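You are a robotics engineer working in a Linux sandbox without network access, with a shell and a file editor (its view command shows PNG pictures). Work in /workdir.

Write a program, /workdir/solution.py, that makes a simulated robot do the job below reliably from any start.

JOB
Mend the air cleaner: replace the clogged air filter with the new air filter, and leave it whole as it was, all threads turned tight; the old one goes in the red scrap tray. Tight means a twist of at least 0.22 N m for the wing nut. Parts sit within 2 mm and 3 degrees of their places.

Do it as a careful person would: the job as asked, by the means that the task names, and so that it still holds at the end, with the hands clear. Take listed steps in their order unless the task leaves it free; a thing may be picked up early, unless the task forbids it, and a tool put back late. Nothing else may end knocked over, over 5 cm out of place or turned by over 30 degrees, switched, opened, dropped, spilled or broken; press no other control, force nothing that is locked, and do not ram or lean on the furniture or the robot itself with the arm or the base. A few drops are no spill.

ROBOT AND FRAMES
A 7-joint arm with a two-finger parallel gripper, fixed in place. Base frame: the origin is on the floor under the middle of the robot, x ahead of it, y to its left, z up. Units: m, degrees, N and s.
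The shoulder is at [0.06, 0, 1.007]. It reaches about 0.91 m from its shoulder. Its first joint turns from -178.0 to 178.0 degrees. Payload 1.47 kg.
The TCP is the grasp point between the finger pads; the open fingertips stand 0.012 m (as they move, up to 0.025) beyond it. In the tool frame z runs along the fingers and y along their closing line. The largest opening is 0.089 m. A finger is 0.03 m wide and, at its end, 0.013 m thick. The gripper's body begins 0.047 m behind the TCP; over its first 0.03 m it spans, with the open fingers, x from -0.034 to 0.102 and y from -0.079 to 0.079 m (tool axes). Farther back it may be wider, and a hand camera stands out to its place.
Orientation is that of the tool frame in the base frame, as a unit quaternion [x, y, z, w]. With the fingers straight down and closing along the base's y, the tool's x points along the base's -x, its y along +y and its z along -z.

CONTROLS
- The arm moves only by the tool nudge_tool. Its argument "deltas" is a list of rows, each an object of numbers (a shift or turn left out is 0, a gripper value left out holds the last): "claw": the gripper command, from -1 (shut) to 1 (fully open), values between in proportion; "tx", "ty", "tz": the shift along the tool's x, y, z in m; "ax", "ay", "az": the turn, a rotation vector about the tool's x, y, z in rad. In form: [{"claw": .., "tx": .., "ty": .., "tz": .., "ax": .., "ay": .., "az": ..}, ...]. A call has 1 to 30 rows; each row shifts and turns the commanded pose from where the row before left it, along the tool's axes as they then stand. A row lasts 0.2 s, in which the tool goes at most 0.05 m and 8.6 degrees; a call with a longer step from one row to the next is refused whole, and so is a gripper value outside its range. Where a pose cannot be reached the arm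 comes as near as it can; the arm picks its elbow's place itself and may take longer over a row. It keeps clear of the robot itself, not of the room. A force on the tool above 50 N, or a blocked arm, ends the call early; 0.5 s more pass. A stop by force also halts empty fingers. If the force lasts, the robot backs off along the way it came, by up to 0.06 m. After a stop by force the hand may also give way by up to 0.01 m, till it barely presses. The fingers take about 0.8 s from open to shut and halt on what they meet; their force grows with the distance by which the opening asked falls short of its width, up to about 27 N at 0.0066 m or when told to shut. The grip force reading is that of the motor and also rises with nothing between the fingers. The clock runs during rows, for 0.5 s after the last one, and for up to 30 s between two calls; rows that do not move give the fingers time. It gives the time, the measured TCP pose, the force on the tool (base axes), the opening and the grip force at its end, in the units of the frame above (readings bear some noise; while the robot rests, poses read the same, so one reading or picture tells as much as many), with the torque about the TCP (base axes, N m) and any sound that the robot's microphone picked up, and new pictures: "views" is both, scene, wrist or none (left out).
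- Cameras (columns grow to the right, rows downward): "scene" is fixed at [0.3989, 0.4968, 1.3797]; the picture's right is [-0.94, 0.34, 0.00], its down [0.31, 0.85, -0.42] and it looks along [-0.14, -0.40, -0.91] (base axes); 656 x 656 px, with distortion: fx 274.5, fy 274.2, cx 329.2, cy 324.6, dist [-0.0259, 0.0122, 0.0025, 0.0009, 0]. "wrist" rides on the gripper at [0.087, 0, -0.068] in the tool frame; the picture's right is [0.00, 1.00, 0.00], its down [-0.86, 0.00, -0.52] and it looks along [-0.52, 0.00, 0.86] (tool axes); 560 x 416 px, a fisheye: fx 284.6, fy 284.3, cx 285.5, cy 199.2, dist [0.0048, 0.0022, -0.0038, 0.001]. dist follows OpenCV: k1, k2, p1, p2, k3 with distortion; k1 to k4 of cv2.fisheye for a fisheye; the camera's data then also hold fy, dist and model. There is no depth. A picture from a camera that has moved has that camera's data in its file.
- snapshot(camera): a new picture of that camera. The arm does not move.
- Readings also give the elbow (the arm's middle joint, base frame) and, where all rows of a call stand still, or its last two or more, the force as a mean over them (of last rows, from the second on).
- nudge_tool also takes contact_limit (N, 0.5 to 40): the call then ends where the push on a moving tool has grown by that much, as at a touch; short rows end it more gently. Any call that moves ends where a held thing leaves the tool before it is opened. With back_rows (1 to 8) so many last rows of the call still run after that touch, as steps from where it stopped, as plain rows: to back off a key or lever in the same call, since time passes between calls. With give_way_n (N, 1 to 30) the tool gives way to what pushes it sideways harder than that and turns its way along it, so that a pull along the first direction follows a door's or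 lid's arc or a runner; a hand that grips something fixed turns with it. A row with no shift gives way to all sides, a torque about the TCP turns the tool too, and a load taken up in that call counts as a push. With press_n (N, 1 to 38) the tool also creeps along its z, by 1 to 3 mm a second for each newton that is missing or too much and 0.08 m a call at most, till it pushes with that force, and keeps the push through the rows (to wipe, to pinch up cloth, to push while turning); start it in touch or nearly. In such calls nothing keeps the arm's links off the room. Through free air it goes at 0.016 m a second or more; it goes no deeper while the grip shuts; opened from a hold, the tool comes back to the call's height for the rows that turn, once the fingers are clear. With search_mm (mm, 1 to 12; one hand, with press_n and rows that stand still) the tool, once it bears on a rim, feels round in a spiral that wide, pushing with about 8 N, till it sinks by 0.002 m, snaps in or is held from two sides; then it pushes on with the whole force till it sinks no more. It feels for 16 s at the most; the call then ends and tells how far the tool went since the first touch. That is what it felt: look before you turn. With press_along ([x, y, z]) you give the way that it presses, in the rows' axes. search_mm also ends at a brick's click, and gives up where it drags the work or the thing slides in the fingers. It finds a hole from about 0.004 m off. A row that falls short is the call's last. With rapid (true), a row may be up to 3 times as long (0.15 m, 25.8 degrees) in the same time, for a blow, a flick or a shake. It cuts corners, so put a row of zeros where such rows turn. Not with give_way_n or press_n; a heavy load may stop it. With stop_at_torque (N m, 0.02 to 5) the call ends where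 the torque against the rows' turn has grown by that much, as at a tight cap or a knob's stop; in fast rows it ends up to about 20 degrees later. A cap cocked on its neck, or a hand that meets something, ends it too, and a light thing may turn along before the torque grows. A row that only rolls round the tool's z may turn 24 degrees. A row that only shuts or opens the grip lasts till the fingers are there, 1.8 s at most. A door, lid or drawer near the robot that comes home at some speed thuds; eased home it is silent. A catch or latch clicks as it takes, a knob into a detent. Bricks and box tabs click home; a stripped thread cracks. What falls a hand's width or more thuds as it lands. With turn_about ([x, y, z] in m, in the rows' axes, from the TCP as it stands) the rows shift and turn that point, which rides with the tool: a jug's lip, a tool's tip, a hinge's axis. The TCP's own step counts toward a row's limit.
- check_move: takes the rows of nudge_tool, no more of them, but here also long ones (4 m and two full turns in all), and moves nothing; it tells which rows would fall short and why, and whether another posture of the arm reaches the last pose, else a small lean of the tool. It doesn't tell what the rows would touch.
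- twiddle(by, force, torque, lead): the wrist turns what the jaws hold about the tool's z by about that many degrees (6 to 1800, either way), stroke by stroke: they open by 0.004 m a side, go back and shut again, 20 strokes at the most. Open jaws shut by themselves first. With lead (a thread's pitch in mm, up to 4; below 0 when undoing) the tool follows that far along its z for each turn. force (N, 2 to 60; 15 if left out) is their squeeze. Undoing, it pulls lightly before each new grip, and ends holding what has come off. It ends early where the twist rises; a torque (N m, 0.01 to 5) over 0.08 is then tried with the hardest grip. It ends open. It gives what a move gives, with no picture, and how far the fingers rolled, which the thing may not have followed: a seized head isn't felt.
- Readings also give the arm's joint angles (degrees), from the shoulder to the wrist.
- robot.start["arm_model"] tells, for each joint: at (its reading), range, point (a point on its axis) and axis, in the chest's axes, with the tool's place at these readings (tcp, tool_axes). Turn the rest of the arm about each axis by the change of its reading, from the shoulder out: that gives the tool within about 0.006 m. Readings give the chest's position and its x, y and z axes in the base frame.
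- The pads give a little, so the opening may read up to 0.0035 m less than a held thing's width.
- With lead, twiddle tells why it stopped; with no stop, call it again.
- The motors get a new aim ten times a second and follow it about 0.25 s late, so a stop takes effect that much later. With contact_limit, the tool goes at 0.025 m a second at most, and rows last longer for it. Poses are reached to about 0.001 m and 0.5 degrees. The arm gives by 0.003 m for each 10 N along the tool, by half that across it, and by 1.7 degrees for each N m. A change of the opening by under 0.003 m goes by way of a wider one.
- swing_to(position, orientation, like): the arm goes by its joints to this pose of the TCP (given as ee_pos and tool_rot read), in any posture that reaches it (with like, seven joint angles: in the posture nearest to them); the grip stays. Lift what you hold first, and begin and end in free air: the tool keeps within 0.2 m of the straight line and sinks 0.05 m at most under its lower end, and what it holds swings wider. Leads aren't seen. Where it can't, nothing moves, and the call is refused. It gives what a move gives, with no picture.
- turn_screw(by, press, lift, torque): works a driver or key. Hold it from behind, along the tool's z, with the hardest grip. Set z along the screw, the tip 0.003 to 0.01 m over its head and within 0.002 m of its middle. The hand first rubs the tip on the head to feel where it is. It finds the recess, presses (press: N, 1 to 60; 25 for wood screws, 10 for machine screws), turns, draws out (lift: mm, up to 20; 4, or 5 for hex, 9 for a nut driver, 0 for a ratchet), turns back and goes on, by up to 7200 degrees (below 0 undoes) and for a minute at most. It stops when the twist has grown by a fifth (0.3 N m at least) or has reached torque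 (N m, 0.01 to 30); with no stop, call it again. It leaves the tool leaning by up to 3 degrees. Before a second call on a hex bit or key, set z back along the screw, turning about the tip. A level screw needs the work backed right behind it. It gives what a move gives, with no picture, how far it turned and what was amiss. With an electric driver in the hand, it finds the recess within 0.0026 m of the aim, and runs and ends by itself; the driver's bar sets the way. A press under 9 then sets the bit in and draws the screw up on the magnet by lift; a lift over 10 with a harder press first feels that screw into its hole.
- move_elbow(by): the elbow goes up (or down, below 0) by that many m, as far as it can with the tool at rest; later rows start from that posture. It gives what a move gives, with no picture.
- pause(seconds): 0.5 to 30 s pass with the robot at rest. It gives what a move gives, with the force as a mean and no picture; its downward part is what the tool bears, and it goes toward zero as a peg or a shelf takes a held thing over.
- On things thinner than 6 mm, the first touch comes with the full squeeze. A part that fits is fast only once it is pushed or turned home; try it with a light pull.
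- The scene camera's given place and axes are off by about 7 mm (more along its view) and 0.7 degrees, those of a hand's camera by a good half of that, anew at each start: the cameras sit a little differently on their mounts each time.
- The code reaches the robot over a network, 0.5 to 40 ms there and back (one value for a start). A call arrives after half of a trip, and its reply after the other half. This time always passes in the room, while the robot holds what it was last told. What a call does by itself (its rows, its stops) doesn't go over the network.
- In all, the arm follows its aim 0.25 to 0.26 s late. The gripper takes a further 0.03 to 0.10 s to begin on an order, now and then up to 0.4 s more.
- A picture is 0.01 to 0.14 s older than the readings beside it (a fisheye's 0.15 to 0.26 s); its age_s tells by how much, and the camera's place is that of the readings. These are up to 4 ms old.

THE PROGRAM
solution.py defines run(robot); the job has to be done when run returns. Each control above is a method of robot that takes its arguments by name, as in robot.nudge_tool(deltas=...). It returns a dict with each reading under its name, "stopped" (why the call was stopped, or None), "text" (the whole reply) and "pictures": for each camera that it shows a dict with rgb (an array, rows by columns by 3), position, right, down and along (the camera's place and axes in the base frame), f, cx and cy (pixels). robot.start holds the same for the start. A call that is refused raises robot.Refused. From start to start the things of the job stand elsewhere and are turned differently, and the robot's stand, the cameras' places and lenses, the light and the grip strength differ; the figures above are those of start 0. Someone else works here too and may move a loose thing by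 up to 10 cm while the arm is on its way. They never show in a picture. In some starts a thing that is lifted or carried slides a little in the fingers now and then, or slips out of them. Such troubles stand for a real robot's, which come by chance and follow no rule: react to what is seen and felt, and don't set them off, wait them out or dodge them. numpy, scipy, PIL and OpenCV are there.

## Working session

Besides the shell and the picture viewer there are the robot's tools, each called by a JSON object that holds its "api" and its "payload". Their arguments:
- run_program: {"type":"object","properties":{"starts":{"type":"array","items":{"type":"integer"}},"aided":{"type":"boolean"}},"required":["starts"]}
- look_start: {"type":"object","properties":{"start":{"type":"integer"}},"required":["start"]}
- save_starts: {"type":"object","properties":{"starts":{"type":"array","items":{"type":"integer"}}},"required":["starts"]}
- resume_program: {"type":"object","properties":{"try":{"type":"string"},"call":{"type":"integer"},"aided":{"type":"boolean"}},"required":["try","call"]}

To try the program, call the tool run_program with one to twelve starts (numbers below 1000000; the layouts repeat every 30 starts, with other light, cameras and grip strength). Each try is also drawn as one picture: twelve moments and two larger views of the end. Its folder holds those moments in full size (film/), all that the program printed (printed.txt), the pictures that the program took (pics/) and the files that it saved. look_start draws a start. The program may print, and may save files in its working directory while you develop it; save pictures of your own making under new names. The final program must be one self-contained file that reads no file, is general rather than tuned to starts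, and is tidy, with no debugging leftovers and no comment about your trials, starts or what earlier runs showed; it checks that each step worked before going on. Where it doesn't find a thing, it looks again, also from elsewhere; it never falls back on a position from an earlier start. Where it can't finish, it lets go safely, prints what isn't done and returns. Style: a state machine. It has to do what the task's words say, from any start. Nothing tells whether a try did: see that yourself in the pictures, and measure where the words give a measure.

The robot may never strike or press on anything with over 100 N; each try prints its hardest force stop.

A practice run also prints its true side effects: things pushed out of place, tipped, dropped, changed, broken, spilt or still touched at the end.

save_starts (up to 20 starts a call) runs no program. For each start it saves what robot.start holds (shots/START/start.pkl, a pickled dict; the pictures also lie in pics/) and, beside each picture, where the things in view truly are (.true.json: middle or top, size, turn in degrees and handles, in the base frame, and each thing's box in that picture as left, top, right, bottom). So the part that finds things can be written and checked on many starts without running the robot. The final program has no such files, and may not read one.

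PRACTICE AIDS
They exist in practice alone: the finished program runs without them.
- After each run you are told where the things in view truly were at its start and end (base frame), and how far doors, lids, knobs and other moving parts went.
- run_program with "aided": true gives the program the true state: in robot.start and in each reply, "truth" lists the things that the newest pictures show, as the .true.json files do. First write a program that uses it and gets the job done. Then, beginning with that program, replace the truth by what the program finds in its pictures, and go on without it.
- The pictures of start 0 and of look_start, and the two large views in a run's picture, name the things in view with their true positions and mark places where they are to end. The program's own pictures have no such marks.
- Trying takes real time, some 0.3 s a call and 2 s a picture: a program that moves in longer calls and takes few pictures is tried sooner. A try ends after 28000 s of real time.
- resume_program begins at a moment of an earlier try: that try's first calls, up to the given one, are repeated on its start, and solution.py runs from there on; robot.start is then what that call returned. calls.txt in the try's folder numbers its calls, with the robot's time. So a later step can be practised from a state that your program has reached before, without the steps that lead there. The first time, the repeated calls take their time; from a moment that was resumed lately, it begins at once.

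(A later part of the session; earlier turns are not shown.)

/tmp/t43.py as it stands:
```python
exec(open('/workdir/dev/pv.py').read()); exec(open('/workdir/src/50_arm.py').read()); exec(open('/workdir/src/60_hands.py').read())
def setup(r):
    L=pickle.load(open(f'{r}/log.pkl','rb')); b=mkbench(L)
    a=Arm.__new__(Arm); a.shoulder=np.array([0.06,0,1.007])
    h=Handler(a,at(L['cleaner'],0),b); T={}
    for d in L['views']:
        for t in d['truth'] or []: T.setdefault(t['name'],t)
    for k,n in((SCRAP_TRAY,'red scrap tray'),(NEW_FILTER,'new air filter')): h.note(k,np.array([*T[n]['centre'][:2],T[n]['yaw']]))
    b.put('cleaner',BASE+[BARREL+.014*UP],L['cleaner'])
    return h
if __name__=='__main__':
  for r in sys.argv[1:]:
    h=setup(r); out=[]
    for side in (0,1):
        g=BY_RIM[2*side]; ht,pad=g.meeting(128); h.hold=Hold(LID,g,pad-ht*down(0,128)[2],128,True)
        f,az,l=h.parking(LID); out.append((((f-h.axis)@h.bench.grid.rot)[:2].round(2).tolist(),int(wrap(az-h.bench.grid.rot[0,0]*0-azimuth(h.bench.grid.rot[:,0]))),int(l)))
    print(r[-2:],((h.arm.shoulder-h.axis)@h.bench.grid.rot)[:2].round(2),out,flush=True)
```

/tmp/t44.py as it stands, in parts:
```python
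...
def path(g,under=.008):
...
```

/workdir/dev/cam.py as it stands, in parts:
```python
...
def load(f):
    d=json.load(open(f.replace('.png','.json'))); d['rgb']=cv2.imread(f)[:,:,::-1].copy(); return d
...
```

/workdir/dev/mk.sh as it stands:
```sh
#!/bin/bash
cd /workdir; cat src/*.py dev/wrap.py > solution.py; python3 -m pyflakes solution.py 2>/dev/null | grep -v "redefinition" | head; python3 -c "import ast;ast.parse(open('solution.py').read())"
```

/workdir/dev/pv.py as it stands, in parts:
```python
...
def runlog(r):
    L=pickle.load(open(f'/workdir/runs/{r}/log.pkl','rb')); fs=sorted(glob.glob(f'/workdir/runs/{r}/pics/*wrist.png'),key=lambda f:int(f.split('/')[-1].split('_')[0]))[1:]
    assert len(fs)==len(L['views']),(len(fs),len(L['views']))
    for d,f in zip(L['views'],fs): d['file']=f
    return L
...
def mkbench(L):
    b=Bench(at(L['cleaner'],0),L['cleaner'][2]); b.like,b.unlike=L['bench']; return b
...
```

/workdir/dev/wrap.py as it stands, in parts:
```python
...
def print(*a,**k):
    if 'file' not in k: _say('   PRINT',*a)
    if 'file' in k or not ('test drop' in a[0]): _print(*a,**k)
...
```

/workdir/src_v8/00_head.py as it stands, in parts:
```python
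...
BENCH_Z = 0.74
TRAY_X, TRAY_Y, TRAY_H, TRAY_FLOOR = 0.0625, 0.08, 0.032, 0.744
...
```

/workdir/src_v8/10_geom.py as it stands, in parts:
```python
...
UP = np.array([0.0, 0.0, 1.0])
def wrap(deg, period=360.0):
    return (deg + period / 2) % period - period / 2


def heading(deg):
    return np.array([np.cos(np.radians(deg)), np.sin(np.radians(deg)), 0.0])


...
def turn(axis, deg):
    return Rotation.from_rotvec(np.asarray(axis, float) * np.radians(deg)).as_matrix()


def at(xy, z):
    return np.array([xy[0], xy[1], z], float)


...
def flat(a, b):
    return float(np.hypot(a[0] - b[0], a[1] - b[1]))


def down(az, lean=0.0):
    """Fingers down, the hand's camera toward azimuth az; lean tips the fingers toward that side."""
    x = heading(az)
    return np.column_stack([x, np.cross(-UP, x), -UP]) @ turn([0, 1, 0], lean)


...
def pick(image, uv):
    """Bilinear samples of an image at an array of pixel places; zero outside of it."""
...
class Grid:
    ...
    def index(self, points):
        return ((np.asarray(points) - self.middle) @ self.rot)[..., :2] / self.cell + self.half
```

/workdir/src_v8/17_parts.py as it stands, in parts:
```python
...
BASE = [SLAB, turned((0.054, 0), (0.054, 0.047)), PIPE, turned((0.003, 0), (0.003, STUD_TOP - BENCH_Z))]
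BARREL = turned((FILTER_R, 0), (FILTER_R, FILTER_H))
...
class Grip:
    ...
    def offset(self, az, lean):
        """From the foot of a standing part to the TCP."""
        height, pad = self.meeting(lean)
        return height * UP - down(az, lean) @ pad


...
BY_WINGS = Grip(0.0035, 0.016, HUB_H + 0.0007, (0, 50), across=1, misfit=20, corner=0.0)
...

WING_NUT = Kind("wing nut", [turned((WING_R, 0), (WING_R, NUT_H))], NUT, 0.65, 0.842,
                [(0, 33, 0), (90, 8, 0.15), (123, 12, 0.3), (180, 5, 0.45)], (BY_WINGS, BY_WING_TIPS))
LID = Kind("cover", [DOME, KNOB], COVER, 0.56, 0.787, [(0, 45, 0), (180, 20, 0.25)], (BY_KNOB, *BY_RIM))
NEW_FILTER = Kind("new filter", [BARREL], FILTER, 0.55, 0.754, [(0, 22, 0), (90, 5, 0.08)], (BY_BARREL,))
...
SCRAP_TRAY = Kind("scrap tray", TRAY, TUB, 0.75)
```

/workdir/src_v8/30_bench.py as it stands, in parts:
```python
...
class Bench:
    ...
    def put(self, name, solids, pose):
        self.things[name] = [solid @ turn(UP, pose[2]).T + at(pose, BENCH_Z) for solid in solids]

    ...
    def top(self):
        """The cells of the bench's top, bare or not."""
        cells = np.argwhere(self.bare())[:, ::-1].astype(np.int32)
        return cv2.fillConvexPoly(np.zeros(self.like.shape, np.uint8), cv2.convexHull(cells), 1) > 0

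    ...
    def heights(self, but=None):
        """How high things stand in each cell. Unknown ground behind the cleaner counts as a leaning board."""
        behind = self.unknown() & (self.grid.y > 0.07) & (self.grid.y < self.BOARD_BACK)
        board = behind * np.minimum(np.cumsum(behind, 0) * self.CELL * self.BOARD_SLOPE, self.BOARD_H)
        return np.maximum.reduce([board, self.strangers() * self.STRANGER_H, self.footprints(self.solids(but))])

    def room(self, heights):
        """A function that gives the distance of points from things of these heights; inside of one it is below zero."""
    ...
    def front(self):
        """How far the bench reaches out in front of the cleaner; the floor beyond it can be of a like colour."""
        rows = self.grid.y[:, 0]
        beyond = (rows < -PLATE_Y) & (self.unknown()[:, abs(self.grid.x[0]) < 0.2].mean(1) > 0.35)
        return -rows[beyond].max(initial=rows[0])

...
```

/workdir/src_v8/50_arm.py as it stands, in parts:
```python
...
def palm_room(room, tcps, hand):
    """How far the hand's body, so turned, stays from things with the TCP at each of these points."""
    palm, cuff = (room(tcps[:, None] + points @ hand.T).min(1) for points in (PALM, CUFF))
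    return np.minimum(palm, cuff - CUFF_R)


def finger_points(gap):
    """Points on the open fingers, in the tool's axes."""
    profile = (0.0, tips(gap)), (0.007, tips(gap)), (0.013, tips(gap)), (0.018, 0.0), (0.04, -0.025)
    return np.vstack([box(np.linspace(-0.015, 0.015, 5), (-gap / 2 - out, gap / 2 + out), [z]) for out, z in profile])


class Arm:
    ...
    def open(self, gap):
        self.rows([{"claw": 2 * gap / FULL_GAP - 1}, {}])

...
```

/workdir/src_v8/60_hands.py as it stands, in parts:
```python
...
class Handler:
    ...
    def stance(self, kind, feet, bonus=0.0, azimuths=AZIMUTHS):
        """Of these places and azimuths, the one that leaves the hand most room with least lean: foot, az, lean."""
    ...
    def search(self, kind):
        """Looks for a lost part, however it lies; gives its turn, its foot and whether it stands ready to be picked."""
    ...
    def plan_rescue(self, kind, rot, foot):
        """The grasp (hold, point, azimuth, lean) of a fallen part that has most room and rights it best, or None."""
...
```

```bash
cd /workdir; cat > /tmp/t94.py <<'E'
exec(open('/tmp/t43.py').read().split("if __name__")[0])
import os,re
RUNS={}
for r in sorted(os.listdir('runs')):
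    m=re.match(r'(036|046|049|025)_start(\d+)',r)
    if m and r!='046_start128' and os.path.exists(f'runs/{r}/log.pkl'): RUNS[int(m[2])%30]=r
part=int(sys.argv[1]); res=Counter(); rng=np.random.default_rng(part)
for lay in sorted(RUNS)[part::2]:
    r='runs/'+RUNS[lay]; h=setup(r); b=h.bench; a=h.arm; L=pickle.load(open(r+'/log.pkl','rb'))
    b.things.pop(NEW_FILTER); b.put('cleaner',BASE+[s+(LID.seat-BENCH_Z)*UP for s in LID.solids],L['cleaner']); b.things['scrap']=[BARREL*1.08+at(h.places[SCRAP_TRAY],TRAY_FLOOR)]
    t=[t for v in L['views'] for t in v['truth'] or [] if t['name']=='wing nut' and t['centre'][2]<.752][0]
    H=b.heights(WING_NUT); room=b.room(H); free=(ndimage.distance_transform_edt((H==0)&b.top())*b.CELL).astype(np.float32); k=0
    while k<10:
        p=at(t['centre'],BENCH_Z)+rng.uniform(.05,.1)*heading(rng.uniform(0,360))
        if pick(free,b.grid.index(p[None]))[0]<.03 or flat(p,a.shoulder)>.8: continue
        k+=1; yaw=t['yaw']+rng.uniform(-5,5); tag=None
        try:
            f,az,lean=h.stance(WING_NUT,p[None],azimuths=yaw+np.array([0.,180])); tcp=f+BY_WINGS.offset(az,lean); hand=down(az,lean)
            cl=min(palm_room(room,tcp[None],hand)[0],room(tcp+finger_points(.016)@hand.T).min())
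            if cl>.007: res['pick ok']+=1; continue
        except Trouble: cl=np.nan
        g=h.plan_rescue(WING_NUT,turn(UP,yaw),p)
        if g is None: tag='NONE'
        else:
            hold,tcp,az,lean=g; hand=down(az,lean); pc=palm_room(room,tcp-np.array([0,.03,.065])[:,None]*hand[:,2],hand).min()
            tag='rescue ok' if pc>.007 else 'TIGHT'
        res[tag]+=1
        if tag!='rescue ok': print(lay,np.round((p-h.axis)@b.grid.rot*1e3)[:2],'wings',round(wrap(yaw-L['cleaner'][2],180)),'pick',round(cl*1e3,1),tag)
print(res)
E
python3 /tmp/t94.py 0 > /tmp/o0 2>&1 & python3 /tmp/t94.py 1 > /tmp/o1 2>&1; wait; cat /tmp/o0 /tmp/o1
```

```text
Still running in the background as job /tmp/bash_jobs.1000/6ea7835c057b (pid 12828).
```

```bash
cat /tmp/o0 /tmp/o1
```

```text
2 [121.  80.] wings 80 pick -31.1 TIGHT
10 [-50.  97.] wings 56 pick -6.3 TIGHT
10 [-115.   -5.] wings 57 pick -5.0 TIGHT
20 [228.  99.] wings 59 pick 2.4 TIGHT
Counter({'pick ok': 73, 'rescue ok': 63, 'TIGHT': 4})
3 [ 85. 121.] wings 2 pick -9.2 TIGHT
3 [ 76. 112.] wings 3 pick -3.0 TIGHT
3 [148. 116.] wings 3 pick -5.5 TIGHT
3 [ 50. 115.] wings -1 pick -7.2 TIGHT
3 [ 36. 110.] wings 3 pick -3.0 TIGHT
3 [ 79. 122.] wings -5 pick -7.9 TIGHT
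3 [ 40. 109.] wings 2 pick -3.0 TIGHT
3 [152. 122.] wings -1 pick -9.6 TIGHT
3 [ 59. 104.] wings -5 pick -3.0 TIGHT
3 [ 72. 121.] wings 1 pick -7.9 TIGHT
7 [-99.  96.] wings -4 pick -7.7 TIGHT
9 [-87. 107.] wings 1 pick -7.6 TIGHT
15 [ 77. 117.] wings -1 pick -7.6 TIGHT
15 [ 56. 105.] wings -5 pick -3.0 TIGHT
15 [ 46. 114.] wings 4 pick -7.5 TIGHT
15 [171. 111.] wings 3 pick -1.6 TIGHT
15 [ 74. 119.] wings 0 pick -7.8 TIGHT
Counter({'pick ok': 75, 'rescue ok': 38, 'TIGHT': 17})
```

```bash
cd /workdir; dev/mk.sh; cat src/*.py | cmp - /tmp/final_053.py && echo same
```

```text
same
```

{"api": "run_program", "payload": {"starts": [171,172,173,174,175,176,177,178,179,180,181,182], "aided": true}}

```text
start 171: the program ran to its end; ended at 608 s after 362 calls; force stops 0; side effects: none; picture: runs/058_start171/film.png
truly, at the start (base frame, m): new air filter middle [0.166, 0.662, 0.775], turned -118.0 degrees; air cleaner cover middle [0.393, 0.505, 0.814], turned -45.0 degrees; wing nut middle [0.393, 0.505, 0.851], turned -45.0 degrees; scrap top [0.526, 0.391, 0.744], turned -34.0 degrees
truly, at the end (base frame, m): air cleaner cover middle [0.392, 0.505, 0.814], turned -45.0 degrees; wing nut middle [0.393, 0.505, 0.851], turned -37.0 degrees; clogged air filter middle [0.527, 0.392, 0.779], turned -46.0 degrees; scrap top [0.526, 0.391, 0.744], turned -34.0 degrees; air cleaner leaflet middle [0.598, 0.622, 0.873], turned -43.0 degrees; red scrap tray middle [0.526, 0.391, 0.756], turned -34.0 degrees; short socket wrench middle [0.163, 0.827, 0.807], turned 45.0 degrees; oil plunger middle [0.089, 0.717, 0.756], turned -45.0 degrees
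The air cleaner is mended.

start 172: the program ran to its end; ended at 692 s after 428 calls; force stops 0; side effects: none; picture: runs/058_start172/film.png
truly, at the start (base frame, m): new air filter middle [0.78, -0.016, 0.775], turned -50.0 degrees; air cleaner cover middle [0.704, 0.166, 0.814], turned 135.0 degrees; wing nut middle [0.704, 0.166, 0.851], turned 135.0 degrees; scrap top [0.529, 0.309, 0.744], turned 134.0 degrees; air cleaner leaflet middle [0.503, 0.037, 0.873], turned 133.0 degrees; red scrap tray middle [0.529, 0.309, 0.756], turned 134.0 degrees
truly, at the end (base frame, m): air cleaner cover middle [0.704, 0.166, 0.814], turned 121.0 degrees; wing nut middle [0.704, 0.166, 0.851], turned -80.0 degrees; clogged air filter middle [0.529, 0.311, 0.779], turned 150.0 degrees; scrap top [0.529, 0.309, 0.744], turned 134.0 degrees; air cleaner leaflet middle [0.503, 0.037, 0.873], turned 133.0 degrees; red scrap tray middle [0.529, 0.309, 0.756], turned 134.0 degrees; short socket wrench middle [0.933, -0.156, 0.807], turned -135.0 degrees; oil plunger middle [1.007, -0.045, 0.756], turned 135.0 degrees
The air cleaner is mended.

start 173: the program ran to its end; ended at 663 s after 391 calls; force stops 0; side effects: none; picture: runs/058_start173/film.png
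truly, at the start (base frame, m): new air filter middle [0.593, -0.421, 0.775], turned -25.0 degrees; air cleaner cover middle [0.665, -0.18, 0.814], turned 90.0 degrees; wing nut middle [0.665, -0.18, 0.851], turned 90.0 degrees; scrap top [0.66, 0.028, 0.744], turned 76.0 degrees; air cleaner leaflet middle [0.44, -0.105, 0.873], turned 90.0 degrees; red scrap tray middle [0.66, 0.028, 0.756], turned 76.0 degrees
truly, at the end (base frame, m): air cleaner cover middle [0.666, -0.18, 0.814], turned 92.0 degrees; wing nut middle [0.665, -0.18, 0.851], turned -111.0 degrees; clogged air filter middle [0.66, 0.029, 0.779], turned 89.0 degrees; scrap top [0.66, 0.028, 0.744], turned 76.0 degrees; air cleaner leaflet middle [0.44, -0.105, 0.873], turned 90.0 degrees; red scrap tray middle [0.66, 0.028, 0.756], turned 76.0 degrees; short socket wrench middle [0.6, -0.57, 0.807], turned 180.0 degrees; oil plunger middle [0.73, -0.544, 0.756], turned 90.0 degrees
The air cleaner is mended.

start 174: the program ran to its end; ended at 647 s after 391 calls; force stops 0; side effects: none; picture: runs/058_start174/film.png
truly, at the start (base frame, m): new air filter middle [0.631, -0.473, 0.775], turned 71.0 degrees; air cleaner cover middle [0.615, -0.23, 0.814], turned 90.0 degrees; wing nut middle [0.615, -0.23, 0.851], turned 90.0 degrees; scrap top [0.643, -0.006, 0.744], turned 91.0 degrees; air cleaner leaflet middle [0.403, -0.273, 0.873], turned 89.0 degrees
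truly, at the end (base frame, m): air cleaner cover middle [0.615, -0.23, 0.814], turned 90.0 degrees; wing nut middle [0.615, -0.23, 0.851], turned -116.0 degrees; clogged air filter middle [0.647, -0.002, 0.779], turned 90.0 degrees; scrap top [0.643, -0.006, 0.744], turned 91.0 degrees; air cleaner leaflet middle [0.403, -0.273, 0.873], turned 89.0 degrees; red scrap tray middle [0.643, -0.006, 0.756], turned 91.0 degrees; short socket wrench middle [0.55, -0.62, 0.807], turned 180.0 degrees
The air cleaner is mended.

start 175: the program ran to its end; ended at 620 s after 365 calls; force stops 0; side effects: none; picture: runs/058_start175/film.png
truly, at the start (base frame, m): new air filter middle [0.034, 0.683, 0.775], turned 162.0 degrees; air cleaner cover middle [0.18, 0.576, 0.814], turned -45.0 degrees; wing nut middle [0.18, 0.576, 0.851], turned -45.0 degrees; scrap top [0.318, 0.484, 0.744], turned -32.0 degrees; oil plunger middle [-0.123, 0.788, 0.756], turned -45.0 degrees; rotor screw middle [-0.15, 0.815, 0.755], turned -45.0 degrees; short socket wrench middle [-0.049, 0.898, 0.807], turned 45.0 degrees
truly, at the end (base frame, m): air cleaner cover middle [0.18, 0.576, 0.814], turned -44.0 degrees; wing nut middle [0.18, 0.576, 0.851], turned 164.0 degrees; clogged air filter middle [0.319, 0.486, 0.779], turned -45.0 degrees; scrap top [0.318, 0.484, 0.744], turned -32.0 degrees; red scrap tray middle [0.318, 0.484, 0.756], turned -32.0 degrees; air cleaner leaflet middle [0.356, 0.739, 0.873], turned -46.0 degrees; short socket wrench middle [-0.049, 0.898, 0.807], turned 45.0 degrees; oil plunger middle [-0.123, 0.788, 0.756], turned -45.0 degrees
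The air cleaner is mended.

start 176: the program ran to its end; ended at 683 s after 409 calls; force stops 0; side effects: none; picture: runs/058_start176/film.png
truly, at the start (base frame, m): new air filter middle [0.454, 0.548, 0.775], turned 150.0 degrees; air cleaner cover middle [0.23, 0.615, 0.814], turned 180.0 degrees; wing nut middle [0.23, 0.615, 0.851], turned 180.0 degrees; scrap top [0.027, 0.603, 0.744], turned 163.0 degrees; air cleaner leaflet middle [0.239, 0.384, 0.873], turned -179.0 degrees; red scrap tray middle [0.027, 0.603, 0.756], turned 163.0 degrees
truly, at the end (base frame, m): air cleaner cover middle [0.23, 0.614, 0.814], turned -178.0 degrees; wing nut middle [0.23, 0.615, 0.851], turned -16.0 degrees; clogged air filter middle [0.027, 0.604, 0.779], turned 165.0 degrees; scrap top [0.027, 0.603, 0.744], turned 163.0 degrees; air cleaner leaflet middle [0.239, 0.384, 0.873], turned -179.0 degrees; red scrap tray middle [0.027, 0.603, 0.756], turned 163.0 degrees; short socket wrench middle [0.62, 0.55, 0.807], turned -90.0 degrees; oil plunger middle [0.594, 0.68, 0.756], turned 180.0 degrees
The air cleaner is mended.

start 177: the program ran to its end; ended at 628 s after 383 calls; force stops 0; side effects: none; picture: runs/058_start177/film.png
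truly, at the start (base frame, m): new air filter middle [0.46, 0.572, 0.775], turned -58.0 degrees; air cleaner cover middle [0.28, 0.615, 0.814], turned 180.0 degrees; wing nut middle [0.28, 0.615, 0.851], turned 180.0 degrees; scrap top [0.076, 0.6, 0.744], turned -173.0 degrees; air cleaner leaflet middle [0.221, 0.384, 0.873], turned 177.0 degrees
truly, at the end (base frame, m): air cleaner cover middle [0.28, 0.615, 0.814], turned 176.0 degrees; wing nut middle [0.28, 0.615, 0.851], turned -24.0 degrees; clogged air filter middle [0.075, 0.602, 0.779], turned -150.0 degrees; scrap top [0.076, 0.6, 0.744], turned -173.0 degrees; air cleaner leaflet middle [0.221, 0.384, 0.873], turned 177.0 degrees; red scrap tray middle [0.076, 0.6, 0.756], turned -173.0 degrees; short socket wrench middle [0.67, 0.55, 0.807], turned -90.0 degrees; oil plunger middle [0.644, 0.68, 0.756], turned 180.0 degrees
The air cleaner is mended.

start 178: the program ran to its end; ended at 652 s after 370 calls; force stops 0; side effects: none; picture: runs/058_start178/film.png
truly, at the start (base frame, m): new air filter middle [0.759, 0.224, 0.775], turned -166.0 degrees; air cleaner cover middle [0.633, 0.308, 0.814], turned 135.0 degrees; wing nut middle [0.633, 0.308, 0.851], turned 135.0 degrees; scrap top [0.484, 0.435, 0.744], turned 131.0 degrees; air cleaner leaflet middle [0.449, 0.158, 0.873], turned 136.0 degrees; red scrap tray middle [0.484, 0.435, 0.756], turned 131.0 degrees
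truly, at the end (base frame, m): air cleaner cover middle [0.633, 0.308, 0.814], turned 135.0 degrees; wing nut middle [0.633, 0.308, 0.851], turned -61.0 degrees; clogged air filter middle [0.484, 0.435, 0.779], turned 135.0 degrees; scrap top [0.484, 0.435, 0.744], turned 131.0 degrees; air cleaner leaflet middle [0.449, 0.158, 0.873], turned 136.0 degrees; red scrap tray middle [0.484, 0.435, 0.756], turned 131.0 degrees; short socket wrench middle [0.863, -0.014, 0.807], turned -135.0 degrees
The air cleaner is mended.

start 179: the program ran to its end; ended at 618 s after 360 calls; force stops 0; side effects: none; picture: runs/058_start179/film.png
truly, at the start (base frame, m): new air filter middle [0.566, 0.433, 0.775], turned 19.0 degrees; air cleaner cover middle [0.635, 0.28, 0.814], turned -90.0 degrees; wing nut middle [0.635, 0.28, 0.851], turned -90.0 degrees; scrap top [0.593, 0.064, 0.744], turned -93.0 degrees; red scrap tray middle [0.593, 0.064, 0.756], turned -93.0 degrees
truly, at the end (base frame, m): air cleaner cover middle [0.635, 0.28, 0.814], turned -89.0 degrees; wing nut middle [0.635, 0.28, 0.851], turned -68.0 degrees; clogged air filter middle [0.593, 0.062, 0.779], turned -135.0 degrees; scrap top [0.593, 0.064, 0.744], turned -93.0 degrees; air cleaner leaflet middle [0.863, 0.37, 0.873], turned -86.0 degrees; red scrap tray middle [0.593, 0.064, 0.756], turned -93.0 degrees; short socket wrench middle [0.7, 0.67, 0.807], turned 0.0 degrees; oil plunger middle [0.57, 0.644, 0.756], turned -90.0 degrees
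The air cleaner is mended.

start 180: the program ran to its end; ended at 693 s after 414 calls; force stops 0; side effects: none; picture: runs/058_start180/film.png
truly, at the start (base frame, m): new air filter middle [0.506, 0.442, 0.775], turned -76.0 degrees; air cleaner cover middle [0.585, 0.23, 0.814], turned -90.0 degrees; wing nut middle [0.585, 0.23, 0.851], turned -90.0 degrees; scrap top [0.591, 0.022, 0.744], turned -82.0 degrees; oil plunger middle [0.52, 0.594, 0.756], turned -90.0 degrees; rotor screw middle [0.52, 0.632, 0.755], turned -90.0 degrees; short socket wrench middle [0.65, 0.62, 0.807], turned 0.0 degrees
truly, at the end (base frame, m): air cleaner cover middle [0.585, 0.231, 0.814], turned -95.0 degrees; wing nut middle [0.585, 0.23, 0.851], turned 110.0 degrees; clogged air filter middle [0.588, 0.02, 0.779], turned -97.0 degrees; scrap top [0.591, 0.022, 0.744], turned -82.0 degrees; air cleaner leaflet middle [0.793, 0.235, 0.873], turned -90.0 degrees; red scrap tray middle [0.591, 0.022, 0.756], turned -82.0 degrees; short socket wrench middle [0.65, 0.62, 0.807], turned 0.0 degrees; oil plunger middle [0.52, 0.594, 0.756], turned -90.0 degrees; rotor screw middle [0.52, 0.632, 0.755], turned -90.0 degrees
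fit_cover: the cover is not in the fingers
The air cleaner is mended.

start 181: the program ran to its end; ended at 645 s after 377 calls; force stops 0; side effects: none; picture: runs/058_start181/film.png
truly, at the start (base frame, m): new air filter middle [0.625, 0.278, 0.775], turned 180.0 degrees; air cleaner cover middle [0.527, 0.414, 0.814], turned 135.0 degrees; wing nut middle [0.527, 0.414, 0.851], turned 135.0 degrees; scrap top [0.399, 0.542, 0.744], turned 122.0 degrees; air cleaner leaflet middle [0.404, 0.22, 0.873], turned 139.0 degrees
truly, at the end (base frame, m): air cleaner cover middle [0.526, 0.414, 0.814], turned 135.0 degrees; wing nut middle [0.527, 0.414, 0.851], turned -51.0 degrees; clogged air filter middle [0.399, 0.543, 0.779], turned 120.0 degrees; scrap top [0.399, 0.542, 0.744], turned 122.0 degrees; air cleaner leaflet middle [0.404, 0.22, 0.873], turned 139.0 degrees; red scrap tray middle [0.399, 0.542, 0.756], turned 122.0 degrees; short socket wrench middle [0.757, 0.092, 0.807], turned -135.0 degrees
The air cleaner is mended.

start 182: the program ran to its end; ended at 728 s after 436 calls; force stops 0; side effects: none; picture: runs/058_start182/film.png
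truly, at the start (base frame, m): new air filter middle [0.069, 0.569, 0.775], turned -143.0 degrees; air cleaner cover middle [0.251, 0.506, 0.814], turned -45.0 degrees; wing nut middle [0.251, 0.506, 0.851], turned -45.0 degrees; scrap top [0.391, 0.327, 0.744], turned -46.0 degrees; red scrap tray middle [0.391, 0.327, 0.756], turned -46.0 degrees
truly, at the end (base frame, m): air cleaner cover middle [0.251, 0.506, 0.814], turned -45.0 degrees; wing nut middle [0.251, 0.506, 0.851], turned -20.0 degrees; clogged air filter middle [0.393, 0.327, 0.779], turned -45.0 degrees; scrap top [0.391, 0.327, 0.744], turned -46.0 degrees; air cleaner leaflet middle [0.406, 0.64, 0.873], turned -43.0 degrees; red scrap tray middle [0.391, 0.327, 0.756], turned -46.0 degrees; short socket wrench middle [0.021, 0.827, 0.807], turned 45.0 degrees; oil plunger middle [-0.052, 0.717, 0.756], turned -45.0 degrees
The air cleaner is mended.
```

```bash
cd /workdir; cat src/*.py > solution.py; cmp solution.py /tmp/final_053.py && echo identical; grep -nE "open\(|pickle|truth|import |TODO|debug|start [0-9]|trial" solution.py | grep -vE "arm\.open|self\.open|def open"; grep -n "print(" solution.py
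```

```text
identical
3:from collections import Counter, defaultdict
4:from dataclasses import dataclass
5:from functools import cached_property
6:from itertools import combinations, product
8:import cv2
9:import numpy as np
10:from scipy import ndimage
11:from scipy.spatial.transform import Rotation
1561:                print(f"Not done: {'; '.join(self.undone())}.")
1566:                print(f"{state}: {trouble}")
1571:        print("The air cleaner is mended.")
1588:                print(f"{step.__name__}: {trouble}")
1884:            print("inspect: the wing nut is tight too high up, so the cover is set anew")
1907:            print("recover: the wing nut is left lying until the bench is clearer")
```

{"api": "run_program", "payload": {"starts": [1003,2004,3005,4017,5018,6019,7021,8022,9023,10025]}}

```text
start 1003: the program ran to its end; ended at 653 s after 386 calls; force stops 0; side effects: none; picture: runs/059_start1003/film.png
truly, at the start (base frame, m): new air filter middle [0.77, 0.1, 0.775], turned -166.0 degrees; air cleaner cover middle [0.633, 0.308, 0.814], turned 135.0 degrees; wing nut middle [0.633, 0.308, 0.851], turned 135.0 degrees; scrap top [0.505, 0.421, 0.744], turned 124.0 degrees; red scrap tray middle [0.505, 0.421, 0.756], turned 124.0 degrees; air cleaner leaflet middle [0.481, 0.146, 0.873], turned 136.0 degrees
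truly, at the end (base frame, m): air cleaner cover middle [0.633, 0.307, 0.814], turned 135.0 degrees; wing nut middle [0.633, 0.308, 0.851], turned -61.0 degrees; clogged air filter middle [0.502, 0.425, 0.779], turned 135.0 degrees; scrap top [0.505, 0.421, 0.744], turned 124.0 degrees; air cleaner leaflet middle [0.481, 0.146, 0.873], turned 136.0 degrees; red scrap tray middle [0.505, 0.421, 0.756], turned 124.0 degrees
unscrew: the wing nut is not in the fingers
The air cleaner is mended.

start 2004: the program ran to its end; ended at 1430 s after 464 calls; force stops 0; side effects: ac nut on the floor; picture: runs/059_start2004/film.png
truly, at the start (base frame, m): new air filter middle [0.631, -0.473, 0.775], turned 71.0 degrees; air cleaner cover middle [0.615, -0.23, 0.814], turned 90.0 degrees; wing nut middle [0.615, -0.23, 0.851], turned 90.0 degrees; scrap top [0.643, -0.006, 0.744], turned 91.0 degrees; air cleaner leaflet middle [0.403, -0.273, 0.873], turned 89.0 degrees
truly, at the end (base frame, m): new air filter middle [0.631, -0.473, 0.775], turned 71.0 degrees; air cleaner cover middle [0.615, -0.23, 0.815], turned 90.0 degrees; scrap top [0.643, -0.006, 0.744], turned 91.0 degrees; red scrap tray middle [0.643, -0.006, 0.756], turned 91.0 degrees; air cleaner leaflet middle [0.403, -0.273, 0.873], turned 89.0 degrees
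unscrew: a part slipped out of the fingers
recover: the wing nut is not in sight
recover: the wing nut is not in sight
recover: the wing nut is not in sight
recover: the wing nut is not in sight
recover: the wing nut is not in sight
recover: the wing nut is not in sight
recover: the wing nut is not in sight
recover: the wing nut is not in sight
Not done: put the clogged filter in the scrap tray; fit the new filter; fit the cover; fit the wing nut; make sure that the wing nut is tight.

start 3005: the program ran to its end; ended at 852 s after 485 calls; force stops 0; side effects: none; picture: runs/059_start3005/film.png
truly, at the start (base frame, m): new air filter middle [0.645, 0.305, 0.775], turned 160.0 degrees; air cleaner cover middle [0.527, 0.414, 0.814], turned 135.0 degrees; wing nut middle [0.527, 0.414, 0.851], turned 135.0 degrees; scrap top [0.422, 0.554, 0.744], turned 148.0 degrees; air cleaner leaflet middle [0.357, 0.244, 0.873], turned 135.0 degrees
truly, at the end (base frame, m): air cleaner cover middle [0.526, 0.414, 0.814], turned 124.0 degrees; wing nut middle [0.527, 0.414, 0.851], turned -52.0 degrees; clogged air filter middle [0.422, 0.554, 0.779], turned 135.0 degrees; scrap top [0.422, 0.554, 0.744], turned 148.0 degrees; air cleaner leaflet middle [0.357, 0.244, 0.873], turned 135.0 degrees; red scrap tray middle [0.422, 0.554, 0.756], turned 148.0 degrees; short socket wrench middle [0.757, 0.092, 0.807], turned -135.0 degrees
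fit_cover: a part slipped out of the fingers
fit_cover: a part slipped out of the fingers
fit_cover: the cover is not in the fingers
The air cleaner is mended.

start 4017: the program ran to its end; ended at 623 s after 371 calls; force stops 0; side effects: none; picture: runs/059_start4017/film.png
truly, at the start (base frame, m): new air filter middle [0.46, 0.572, 0.775], turned -58.0 degrees; air cleaner cover middle [0.28, 0.615, 0.814], turned 180.0 degrees; wing nut middle [0.28, 0.615, 0.851], turned 180.0 degrees; scrap top [0.076, 0.6, 0.744], turned -173.0 degrees; air cleaner leaflet middle [0.221, 0.384, 0.873], turned 177.0 degrees; red scrap tray middle [0.076, 0.6, 0.756], turned -173.0 degrees
truly, at the end (base frame, m): air cleaner cover middle [0.28, 0.615, 0.814], turned 180.0 degrees; wing nut middle [0.28, 0.615, 0.851], turned -19.0 degrees; clogged air filter middle [0.074, 0.6, 0.779], turned -150.0 degrees; air cleaner leaflet middle [0.221, 0.384, 0.873], turned 177.0 degrees; red scrap tray middle [0.076, 0.6, 0.756], turned -173.0 degrees; short socket wrench middle [0.67, 0.55, 0.807], turned -90.0 degrees; oil plunger middle [0.644, 0.68, 0.756], turned 180.0 degrees; rotor screw middle [0.682, 0.68, 0.755], turned 180.0 degrees
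The air cleaner is mended.

start 5018: the program ran to its end; ended at 659 s after 393 calls; force stops 0; side effects: none; picture: runs/059_start5018/film.png
truly, at the start (base frame, m): new air filter middle [0.115, -0.68, 0.775], turned 25.0 degrees; air cleaner cover middle [0.272, -0.598, 0.814], turned 45.0 degrees; wing nut middle [0.272, -0.598, 0.851], turned 45.0 degrees; scrap top [0.401, -0.449, 0.744], turned 61.0 degrees; red scrap tray middle [0.401, -0.449, 0.756], turned 61.0 degrees
truly, at the end (base frame, m): air cleaner cover middle [0.272, -0.597, 0.814], turned 47.0 degrees; wing nut middle [0.272, -0.598, 0.851], turned -160.0 degrees; clogged air filter middle [0.402, -0.448, 0.779], turned 45.0 degrees; air cleaner leaflet middle [0.111, -0.429, 0.873], turned 46.0 degrees; red scrap tray middle [0.401, -0.449, 0.756], turned 61.0 degrees; short socket wrench middle [-0.05, -0.827, 0.807], turned 135.0 degrees; oil plunger middle [0.061, -0.901, 0.756], turned 45.0 degrees; rotor screw middle [0.034, -0.928, 0.755], turned 45.0 degrees
The air cleaner is mended.

start 6019: the program ran to its end; ended at 654 s after 388 calls; force stops 0; side effects: none; picture: runs/059_start6019/film.png
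truly, at the start (base frame, m): new air filter middle [0.678, -0.25, 0.775], turned 22.0 degrees; air cleaner cover middle [0.506, -0.463, 0.814], turned -135.0 degrees; wing nut middle [0.506, -0.463, 0.851], turned -135.0 degrees; scrap top [0.381, -0.592, 0.744], turned -133.0 degrees; red scrap tray middle [0.381, -0.592, 0.756], turned -133.0 degrees
truly, at the end (base frame, m): air cleaner cover middle [0.505, -0.464, 0.814], turned -137.0 degrees; wing nut middle [0.506, -0.463, 0.851], turned 46.0 degrees; clogged air filter middle [0.376, -0.597, 0.779], turned -134.0 degrees; scrap top [0.381, -0.592, 0.744], turned -133.0 degrees; air cleaner leaflet middle [0.667, -0.617, 0.873], turned -137.0 degrees; red scrap tray middle [0.381, -0.592, 0.756], turned -133.0 degrees; short socket wrench middle [0.827, -0.233, 0.807], turned -45.0 degrees; oil plunger middle [0.717, -0.16, 0.756], turned -135.0 degrees
The air cleaner is mended.

start 7021: the program ran to its end; ended at 664 s after 388 calls; force stops 0; side effects: none; picture: runs/059_start7021/film.png
truly, at the start (base frame, m): new air filter middle [0.625, 0.278, 0.775], turned 180.0 degrees; air cleaner cover middle [0.527, 0.414, 0.814], turned 135.0 degrees; wing nut middle [0.527, 0.414, 0.851], turned 135.0 degrees; scrap top [0.399, 0.542, 0.744], turned 122.0 degrees; air cleaner leaflet middle [0.404, 0.22, 0.873], turned 139.0 degrees
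truly, at the end (base frame, m): air cleaner cover middle [0.527, 0.414, 0.814], turned 136.0 degrees; wing nut middle [0.527, 0.414, 0.851], turned -51.0 degrees; clogged air filter middle [0.399, 0.543, 0.779], turned 135.0 degrees; scrap top [0.399, 0.542, 0.744], turned 122.0 degrees; air cleaner leaflet middle [0.404, 0.22, 0.873], turned 139.0 degrees; red scrap tray middle [0.399, 0.542, 0.756], turned 122.0 degrees; short socket wrench middle [0.757, 0.092, 0.807], turned -135.0 degrees
The air cleaner is mended.

start 8022: the program ran to its end; ended at 630 s after 380 calls; force stops 0; side effects: none; picture: runs/059_start8022/film.png
truly, at the start (base frame, m): new air filter middle [0.112, 0.572, 0.775], turned 168.0 degrees; air cleaner cover middle [0.32, 0.535, 0.814], turned 0.0 degrees; wing nut middle [0.32, 0.535, 0.851], turned 0.0 degrees; scrap top [0.504, 0.507, 0.744], turned -2.0 degrees
truly, at the end (base frame, m): air cleaner cover middle [0.32, 0.535, 0.814], turned 0.0 degrees; wing nut middle [0.32, 0.535, 0.851], turned 151.0 degrees; clogged air filter middle [0.504, 0.508, 0.779], turned 1.0 degrees; scrap top [0.504, 0.507, 0.744], turned -2.0 degrees; air cleaner leaflet middle [0.326, 0.766, 0.873], turned -1.0 degrees; red scrap tray middle [0.504, 0.507, 0.756], turned -2.0 degrees; short socket wrench middle [-0.07, 0.6, 0.807], turned 90.0 degrees; oil plunger middle [-0.044, 0.47, 0.756], turned 0.0 degrees; rotor screw middle [-0.082, 0.47, 0.755], turned 0.0 degrees
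The air cleaner is mended.

start 9023: the program ran to its end; ended at 634 s after 368 calls; force stops 0; side effects: none; picture: runs/059_start9023/film.png
truly, at the start (base frame, m): new air filter middle [0.593, -0.421, 0.775], turned -25.0 degrees; air cleaner cover middle [0.665, -0.18, 0.814], turned 90.0 degrees; wing nut middle [0.665, -0.18, 0.851], turned 90.0 degrees; scrap top [0.66, 0.028, 0.744], turned 76.0 degrees; air cleaner leaflet middle [0.44, -0.105, 0.873], turned 90.0 degrees
truly, at the end (base frame, m): air cleaner cover middle [0.665, -0.181, 0.814], turned 90.0 degrees; wing nut middle [0.665, -0.18, 0.851], turned -111.0 degrees; clogged air filter middle [0.661, 0.028, 0.779], turned 45.0 degrees; scrap top [0.66, 0.028, 0.744], turned 76.0 degrees; air cleaner leaflet middle [0.44, -0.105, 0.873], turned 90.0 degrees; red scrap tray middle [0.66, 0.028, 0.756], turned 76.0 degrees; short socket wrench middle [0.6, -0.57, 0.807], turned 180.0 degrees
The air cleaner is mended.

start 10025: the program ran to its end; ended at 752 s after 447 calls; force stops 0; side effects: none; picture: runs/059_start10025/film.png
truly, at the start (base frame, m): new air filter middle [0.645, 0.305, 0.775], turned 160.0 degrees; air cleaner cover middle [0.527, 0.414, 0.814], turned 135.0 degrees; wing nut middle [0.527, 0.414, 0.851], turned 135.0 degrees; scrap top [0.422, 0.554, 0.744], turned 148.0 degrees
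truly, at the end (base frame, m): air cleaner cover middle [0.527, 0.413, 0.814], turned 136.0 degrees; wing nut middle [0.527, 0.414, 0.851], turned -52.0 degrees; clogged air filter middle [0.42, 0.555, 0.779], turned 135.0 degrees; scrap top [0.422, 0.554, 0.744], turned 148.0 degrees; red scrap tray middle [0.422, 0.554, 0.756], turned 148.0 degrees; air cleaner leaflet middle [0.357, 0.243, 0.873], turned 135.0 degrees; short socket wrench middle [0.757, 0.092, 0.807], turned -135.0 degrees; oil plunger middle [0.83, 0.202, 0.756], turned 135.0 degrees
fit_cover: a part slipped out of the fingers
The air cleaner is mended.
```

```bash
cd /workdir; python3 - <<'E'
from PIL import Image,ImageDraw
import glob,json
fs=sorted(glob.glob('runs/059_start2004/pics/*_wrist.png'))
print(' '.join(f"{f.split('/')[-1][:3]}:{[round(x*1e3) for x in json.load(open(f[:-3]+'json'))['position']]}".replace(' ','') for f in fs[7:16]))
W,H=330,245; m=Image.new('RGB',(W*4,H*4))
for i,f in enumerate(fs[9:13]):
    im=Image.open(f).convert('RGB').resize((W,H)); ImageDraw.Draw(im).text((3,3),'2004 pic '+f.split('/')[-1][:3],fill='cyan'); m.paste(im,(i*W,0))
for i,r in enumerate(sorted(glob.glob('runs/059_start*'))):
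    im=Image.open(r+'/film.png').convert('RGB').crop((690,600,1230,1000)).resize((W,H)); ImageDraw.Draw(im).text((3,3),r[14:]+' end',fill='cyan'); m.paste(im,(i%4*W,(1+i//4)*H))
m.save('/tmp/m.png')
E
cat runs/05[3459]_start*/printed.txt | grep -cE "slipped out|not in the fingers"; grep -lE "slipped out|not in the fingers" runs/05[3459]_start*/printed.txt | wc -l; cat runs/05[3459]_start*/printed.txt | sort | uniq -c
```

```text
021:[589,-154,1028] 024:[588,-146,984] 152:[646,-151,982] 158:[762,-65,1039] 160:[809,-154,1036] 162:[729,-218,1040] 165:[590,-432,1035] 167:[686,-396,1034] 169:[678,-291,1033]
14
11
      1 Not done: put the clogged filter in the scrap tray; fit the new filter; fit the cover; fit the wing nut; make sure that the wing nut is tight.
     39 The air cleaner is mended.
      3 fit_cover: a part slipped out of the fingers
      2 fit_cover: the cover is not in the fingers
      1 fit_filter: a part slipped out of the fingers
      2 recover: the arm fell short of its aim
      4 recover: the fingers struck something at the wing nut
      8 recover: the wing nut is not in sight
      1 remove_cover: a part slipped out of the fingers
      3 start_nut: a part slipped out of the fingers
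      1 start_nut: the fingers did not close on the wing nut
      1 unscrew: a part slipped out of the fingers
      3 unscrew: the wing nut is not in the fingers
```

View /tmp/m.png

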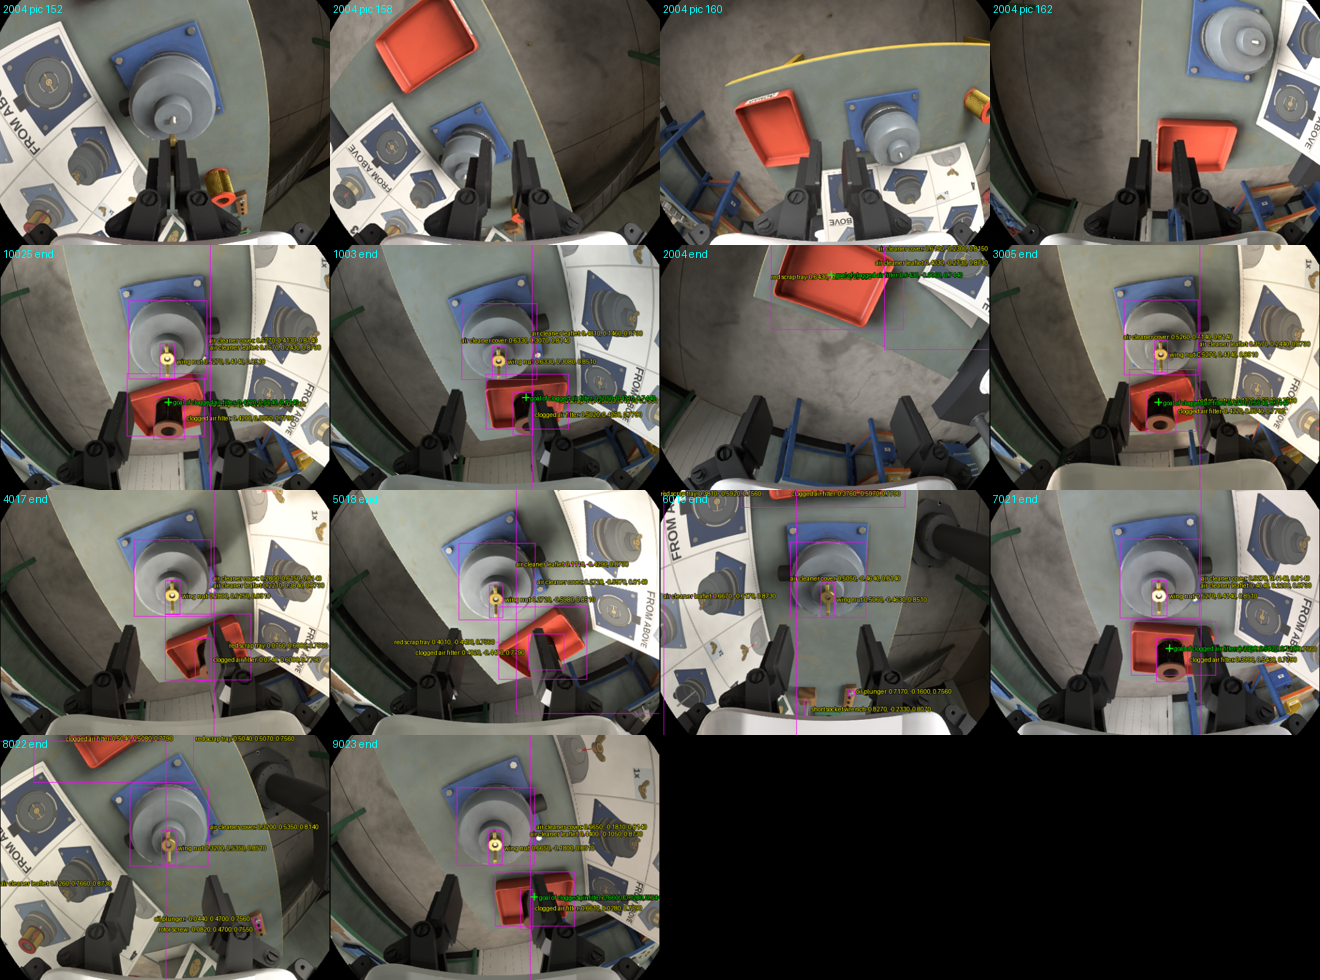

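```bash
cd /workdir; cat > /tmp/t95.py <<'E'
exec(open('/tmp/t43.py').read().split("if __name__")[0])
import os,re
park={}; ev=[]
for r in sorted(os.listdir('runs')):
    m=re.match(r'(022|023|025|036|046|049|058)_start(\d+)',r)
    if not m or r=='046_start128' or not os.path.exists(f'runs/{r}/log.pkl'): continue
    L=pickle.load(open(f'runs/{r}/log.pkl','rb')); c=L['cleaner']; R=turn(UP,c[2]); B=lambda p:np.round(((at(p,0)-at(c,0))@R)[:2]*1e3).astype(int).tolist()
    lines=open(f'runs/{r}/log.txt').read().split('\n'); P=[]
    slipped=False
    for i,l in enumerate(lines):
        mm=re.search(r'p=\[([^\]]*)\]',l)
        if mm: P.append(np.array(mm[1].split(),float)/1e3)
        if re.search(r'PRINT (unscrew|start_nut): (a part slipped|the wing nut is not in the f)',l):
            slipped=slipped or 'unscrew' in l
            t=next((re.search(r'\[([^\]]*)\].*tilt (\d+)',x) for x in lines[i:i+90] if 'TRUE wing nut' in x),None)
            ev.append((r[:3]+r[9:],l.split()[1][:4],B(P[-2]),B(P[-1]),round(P[-1][2]*1e3),t and (B(np.array(t[1].split(),float)/1e3),t[1].split()[2],t[2])))
    t=[t for v in L['views'] for t in v['truth'] or [] if t['name']=='wing nut' and t['centre'][2]<.752]
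    if t and not slipped: park[int(m[2])%30]=(B(t[0]['centre']),round(mkbench(L).front()*1e3))
print(sorted(park.items()))
for e in ev: print(*e)
E
python3 /tmp/t95.py | tr -d ','
```

```text
[(0 ([119 -111] 155)) (1 ([-120 -30] 155)) (2 ([121 -1] 155)) (3 ([109 69] 155)) (4 ([-21 -109] 155)) (5 ([-130 70] 155)) (6 ([269 -101] 155)) (7 ([-142 60] 155)) (8 ([270 -100] 155)) (9 ([-121 40] 155)) (10 ([-128 69] 155)) (11 ([-129 70] 155)) (12 ([-119 -110] 155)) (13 ([-131 70] 175)) (14 ([-120 0] 155)) (15 ([110 69] 155)) (16 ([-170 70] 155)) (17 ([-80 -110] 155)) (18 ([-120 -109] 155)) (19 ([-121 0] 155)) (20 ([270 71] 155)) (21 ([-130 20] 155)) (22 ([119 30] 155)) (23 ([-132 -2] 155)) (24 ([111 -112] 155)) (25 ([120 -109] 155)) (26 ([-120 0] 155)) (27 ([109 -30] 155)) (28 ([-190 60] 155)) (29 ([-21 -109] 155))]
02261 star [-119 -32] [-120 -32] 939 ([-117 -31] '749' '0')
02271 star [-130 69] [-130 70] 801 ([-132 68] '749' '0')
02271 star [-132 68] [-132 68] 943 ([-108 52] '746' '123')
02373 star [-131 71] [-133 71] 941 ([-118 42] '746' '123')
02373 star [-151 80] [-151 80] 942 ([-153 78] '749' '0')
02573 unsc [0 0] [0 0] 910 ([0 -1] '857' '0')
02573 star [-129 70] [-129 69] 800 ([-130 68] '749' '0')
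02590 star [-159 10] [-159 1] 941 ([-158 1] '749' '0')
02592 unsc [0 0] [0 0] 912 ([0 1] '857' '0')
036101 unsc [0 0] [0 0] 940 ([-131 77] '747' '90')
036101 star [-257 68] [-251 75] 938 ([-255 73] '749' '0')
036101 star [-254 73] [-252 75] 938 ([-294 59] '747' '90')
036102 star [-121 -107] [-6 -9] 938 ([-79 -80] '749' '0')
036105 star [-110 20] [-110 18] 849 ([-110 21] '749' '0')
046118 unsc [0 0] [-156 31] 906 ([-96 24] '747' '90')
046121 star [-121 -30] [-121 -30] 906 ([-119 -31] '749' '0')
046122 unsc [120 0] [120 1] 906 ([119 1] '749' '0')
046124 star [-21 -109] [-21 -109] 800 ([-23 -112] '749' '0')
049134 unsc [-120 0] [-120 0] 802 ([-121 0] '749' '0')
```

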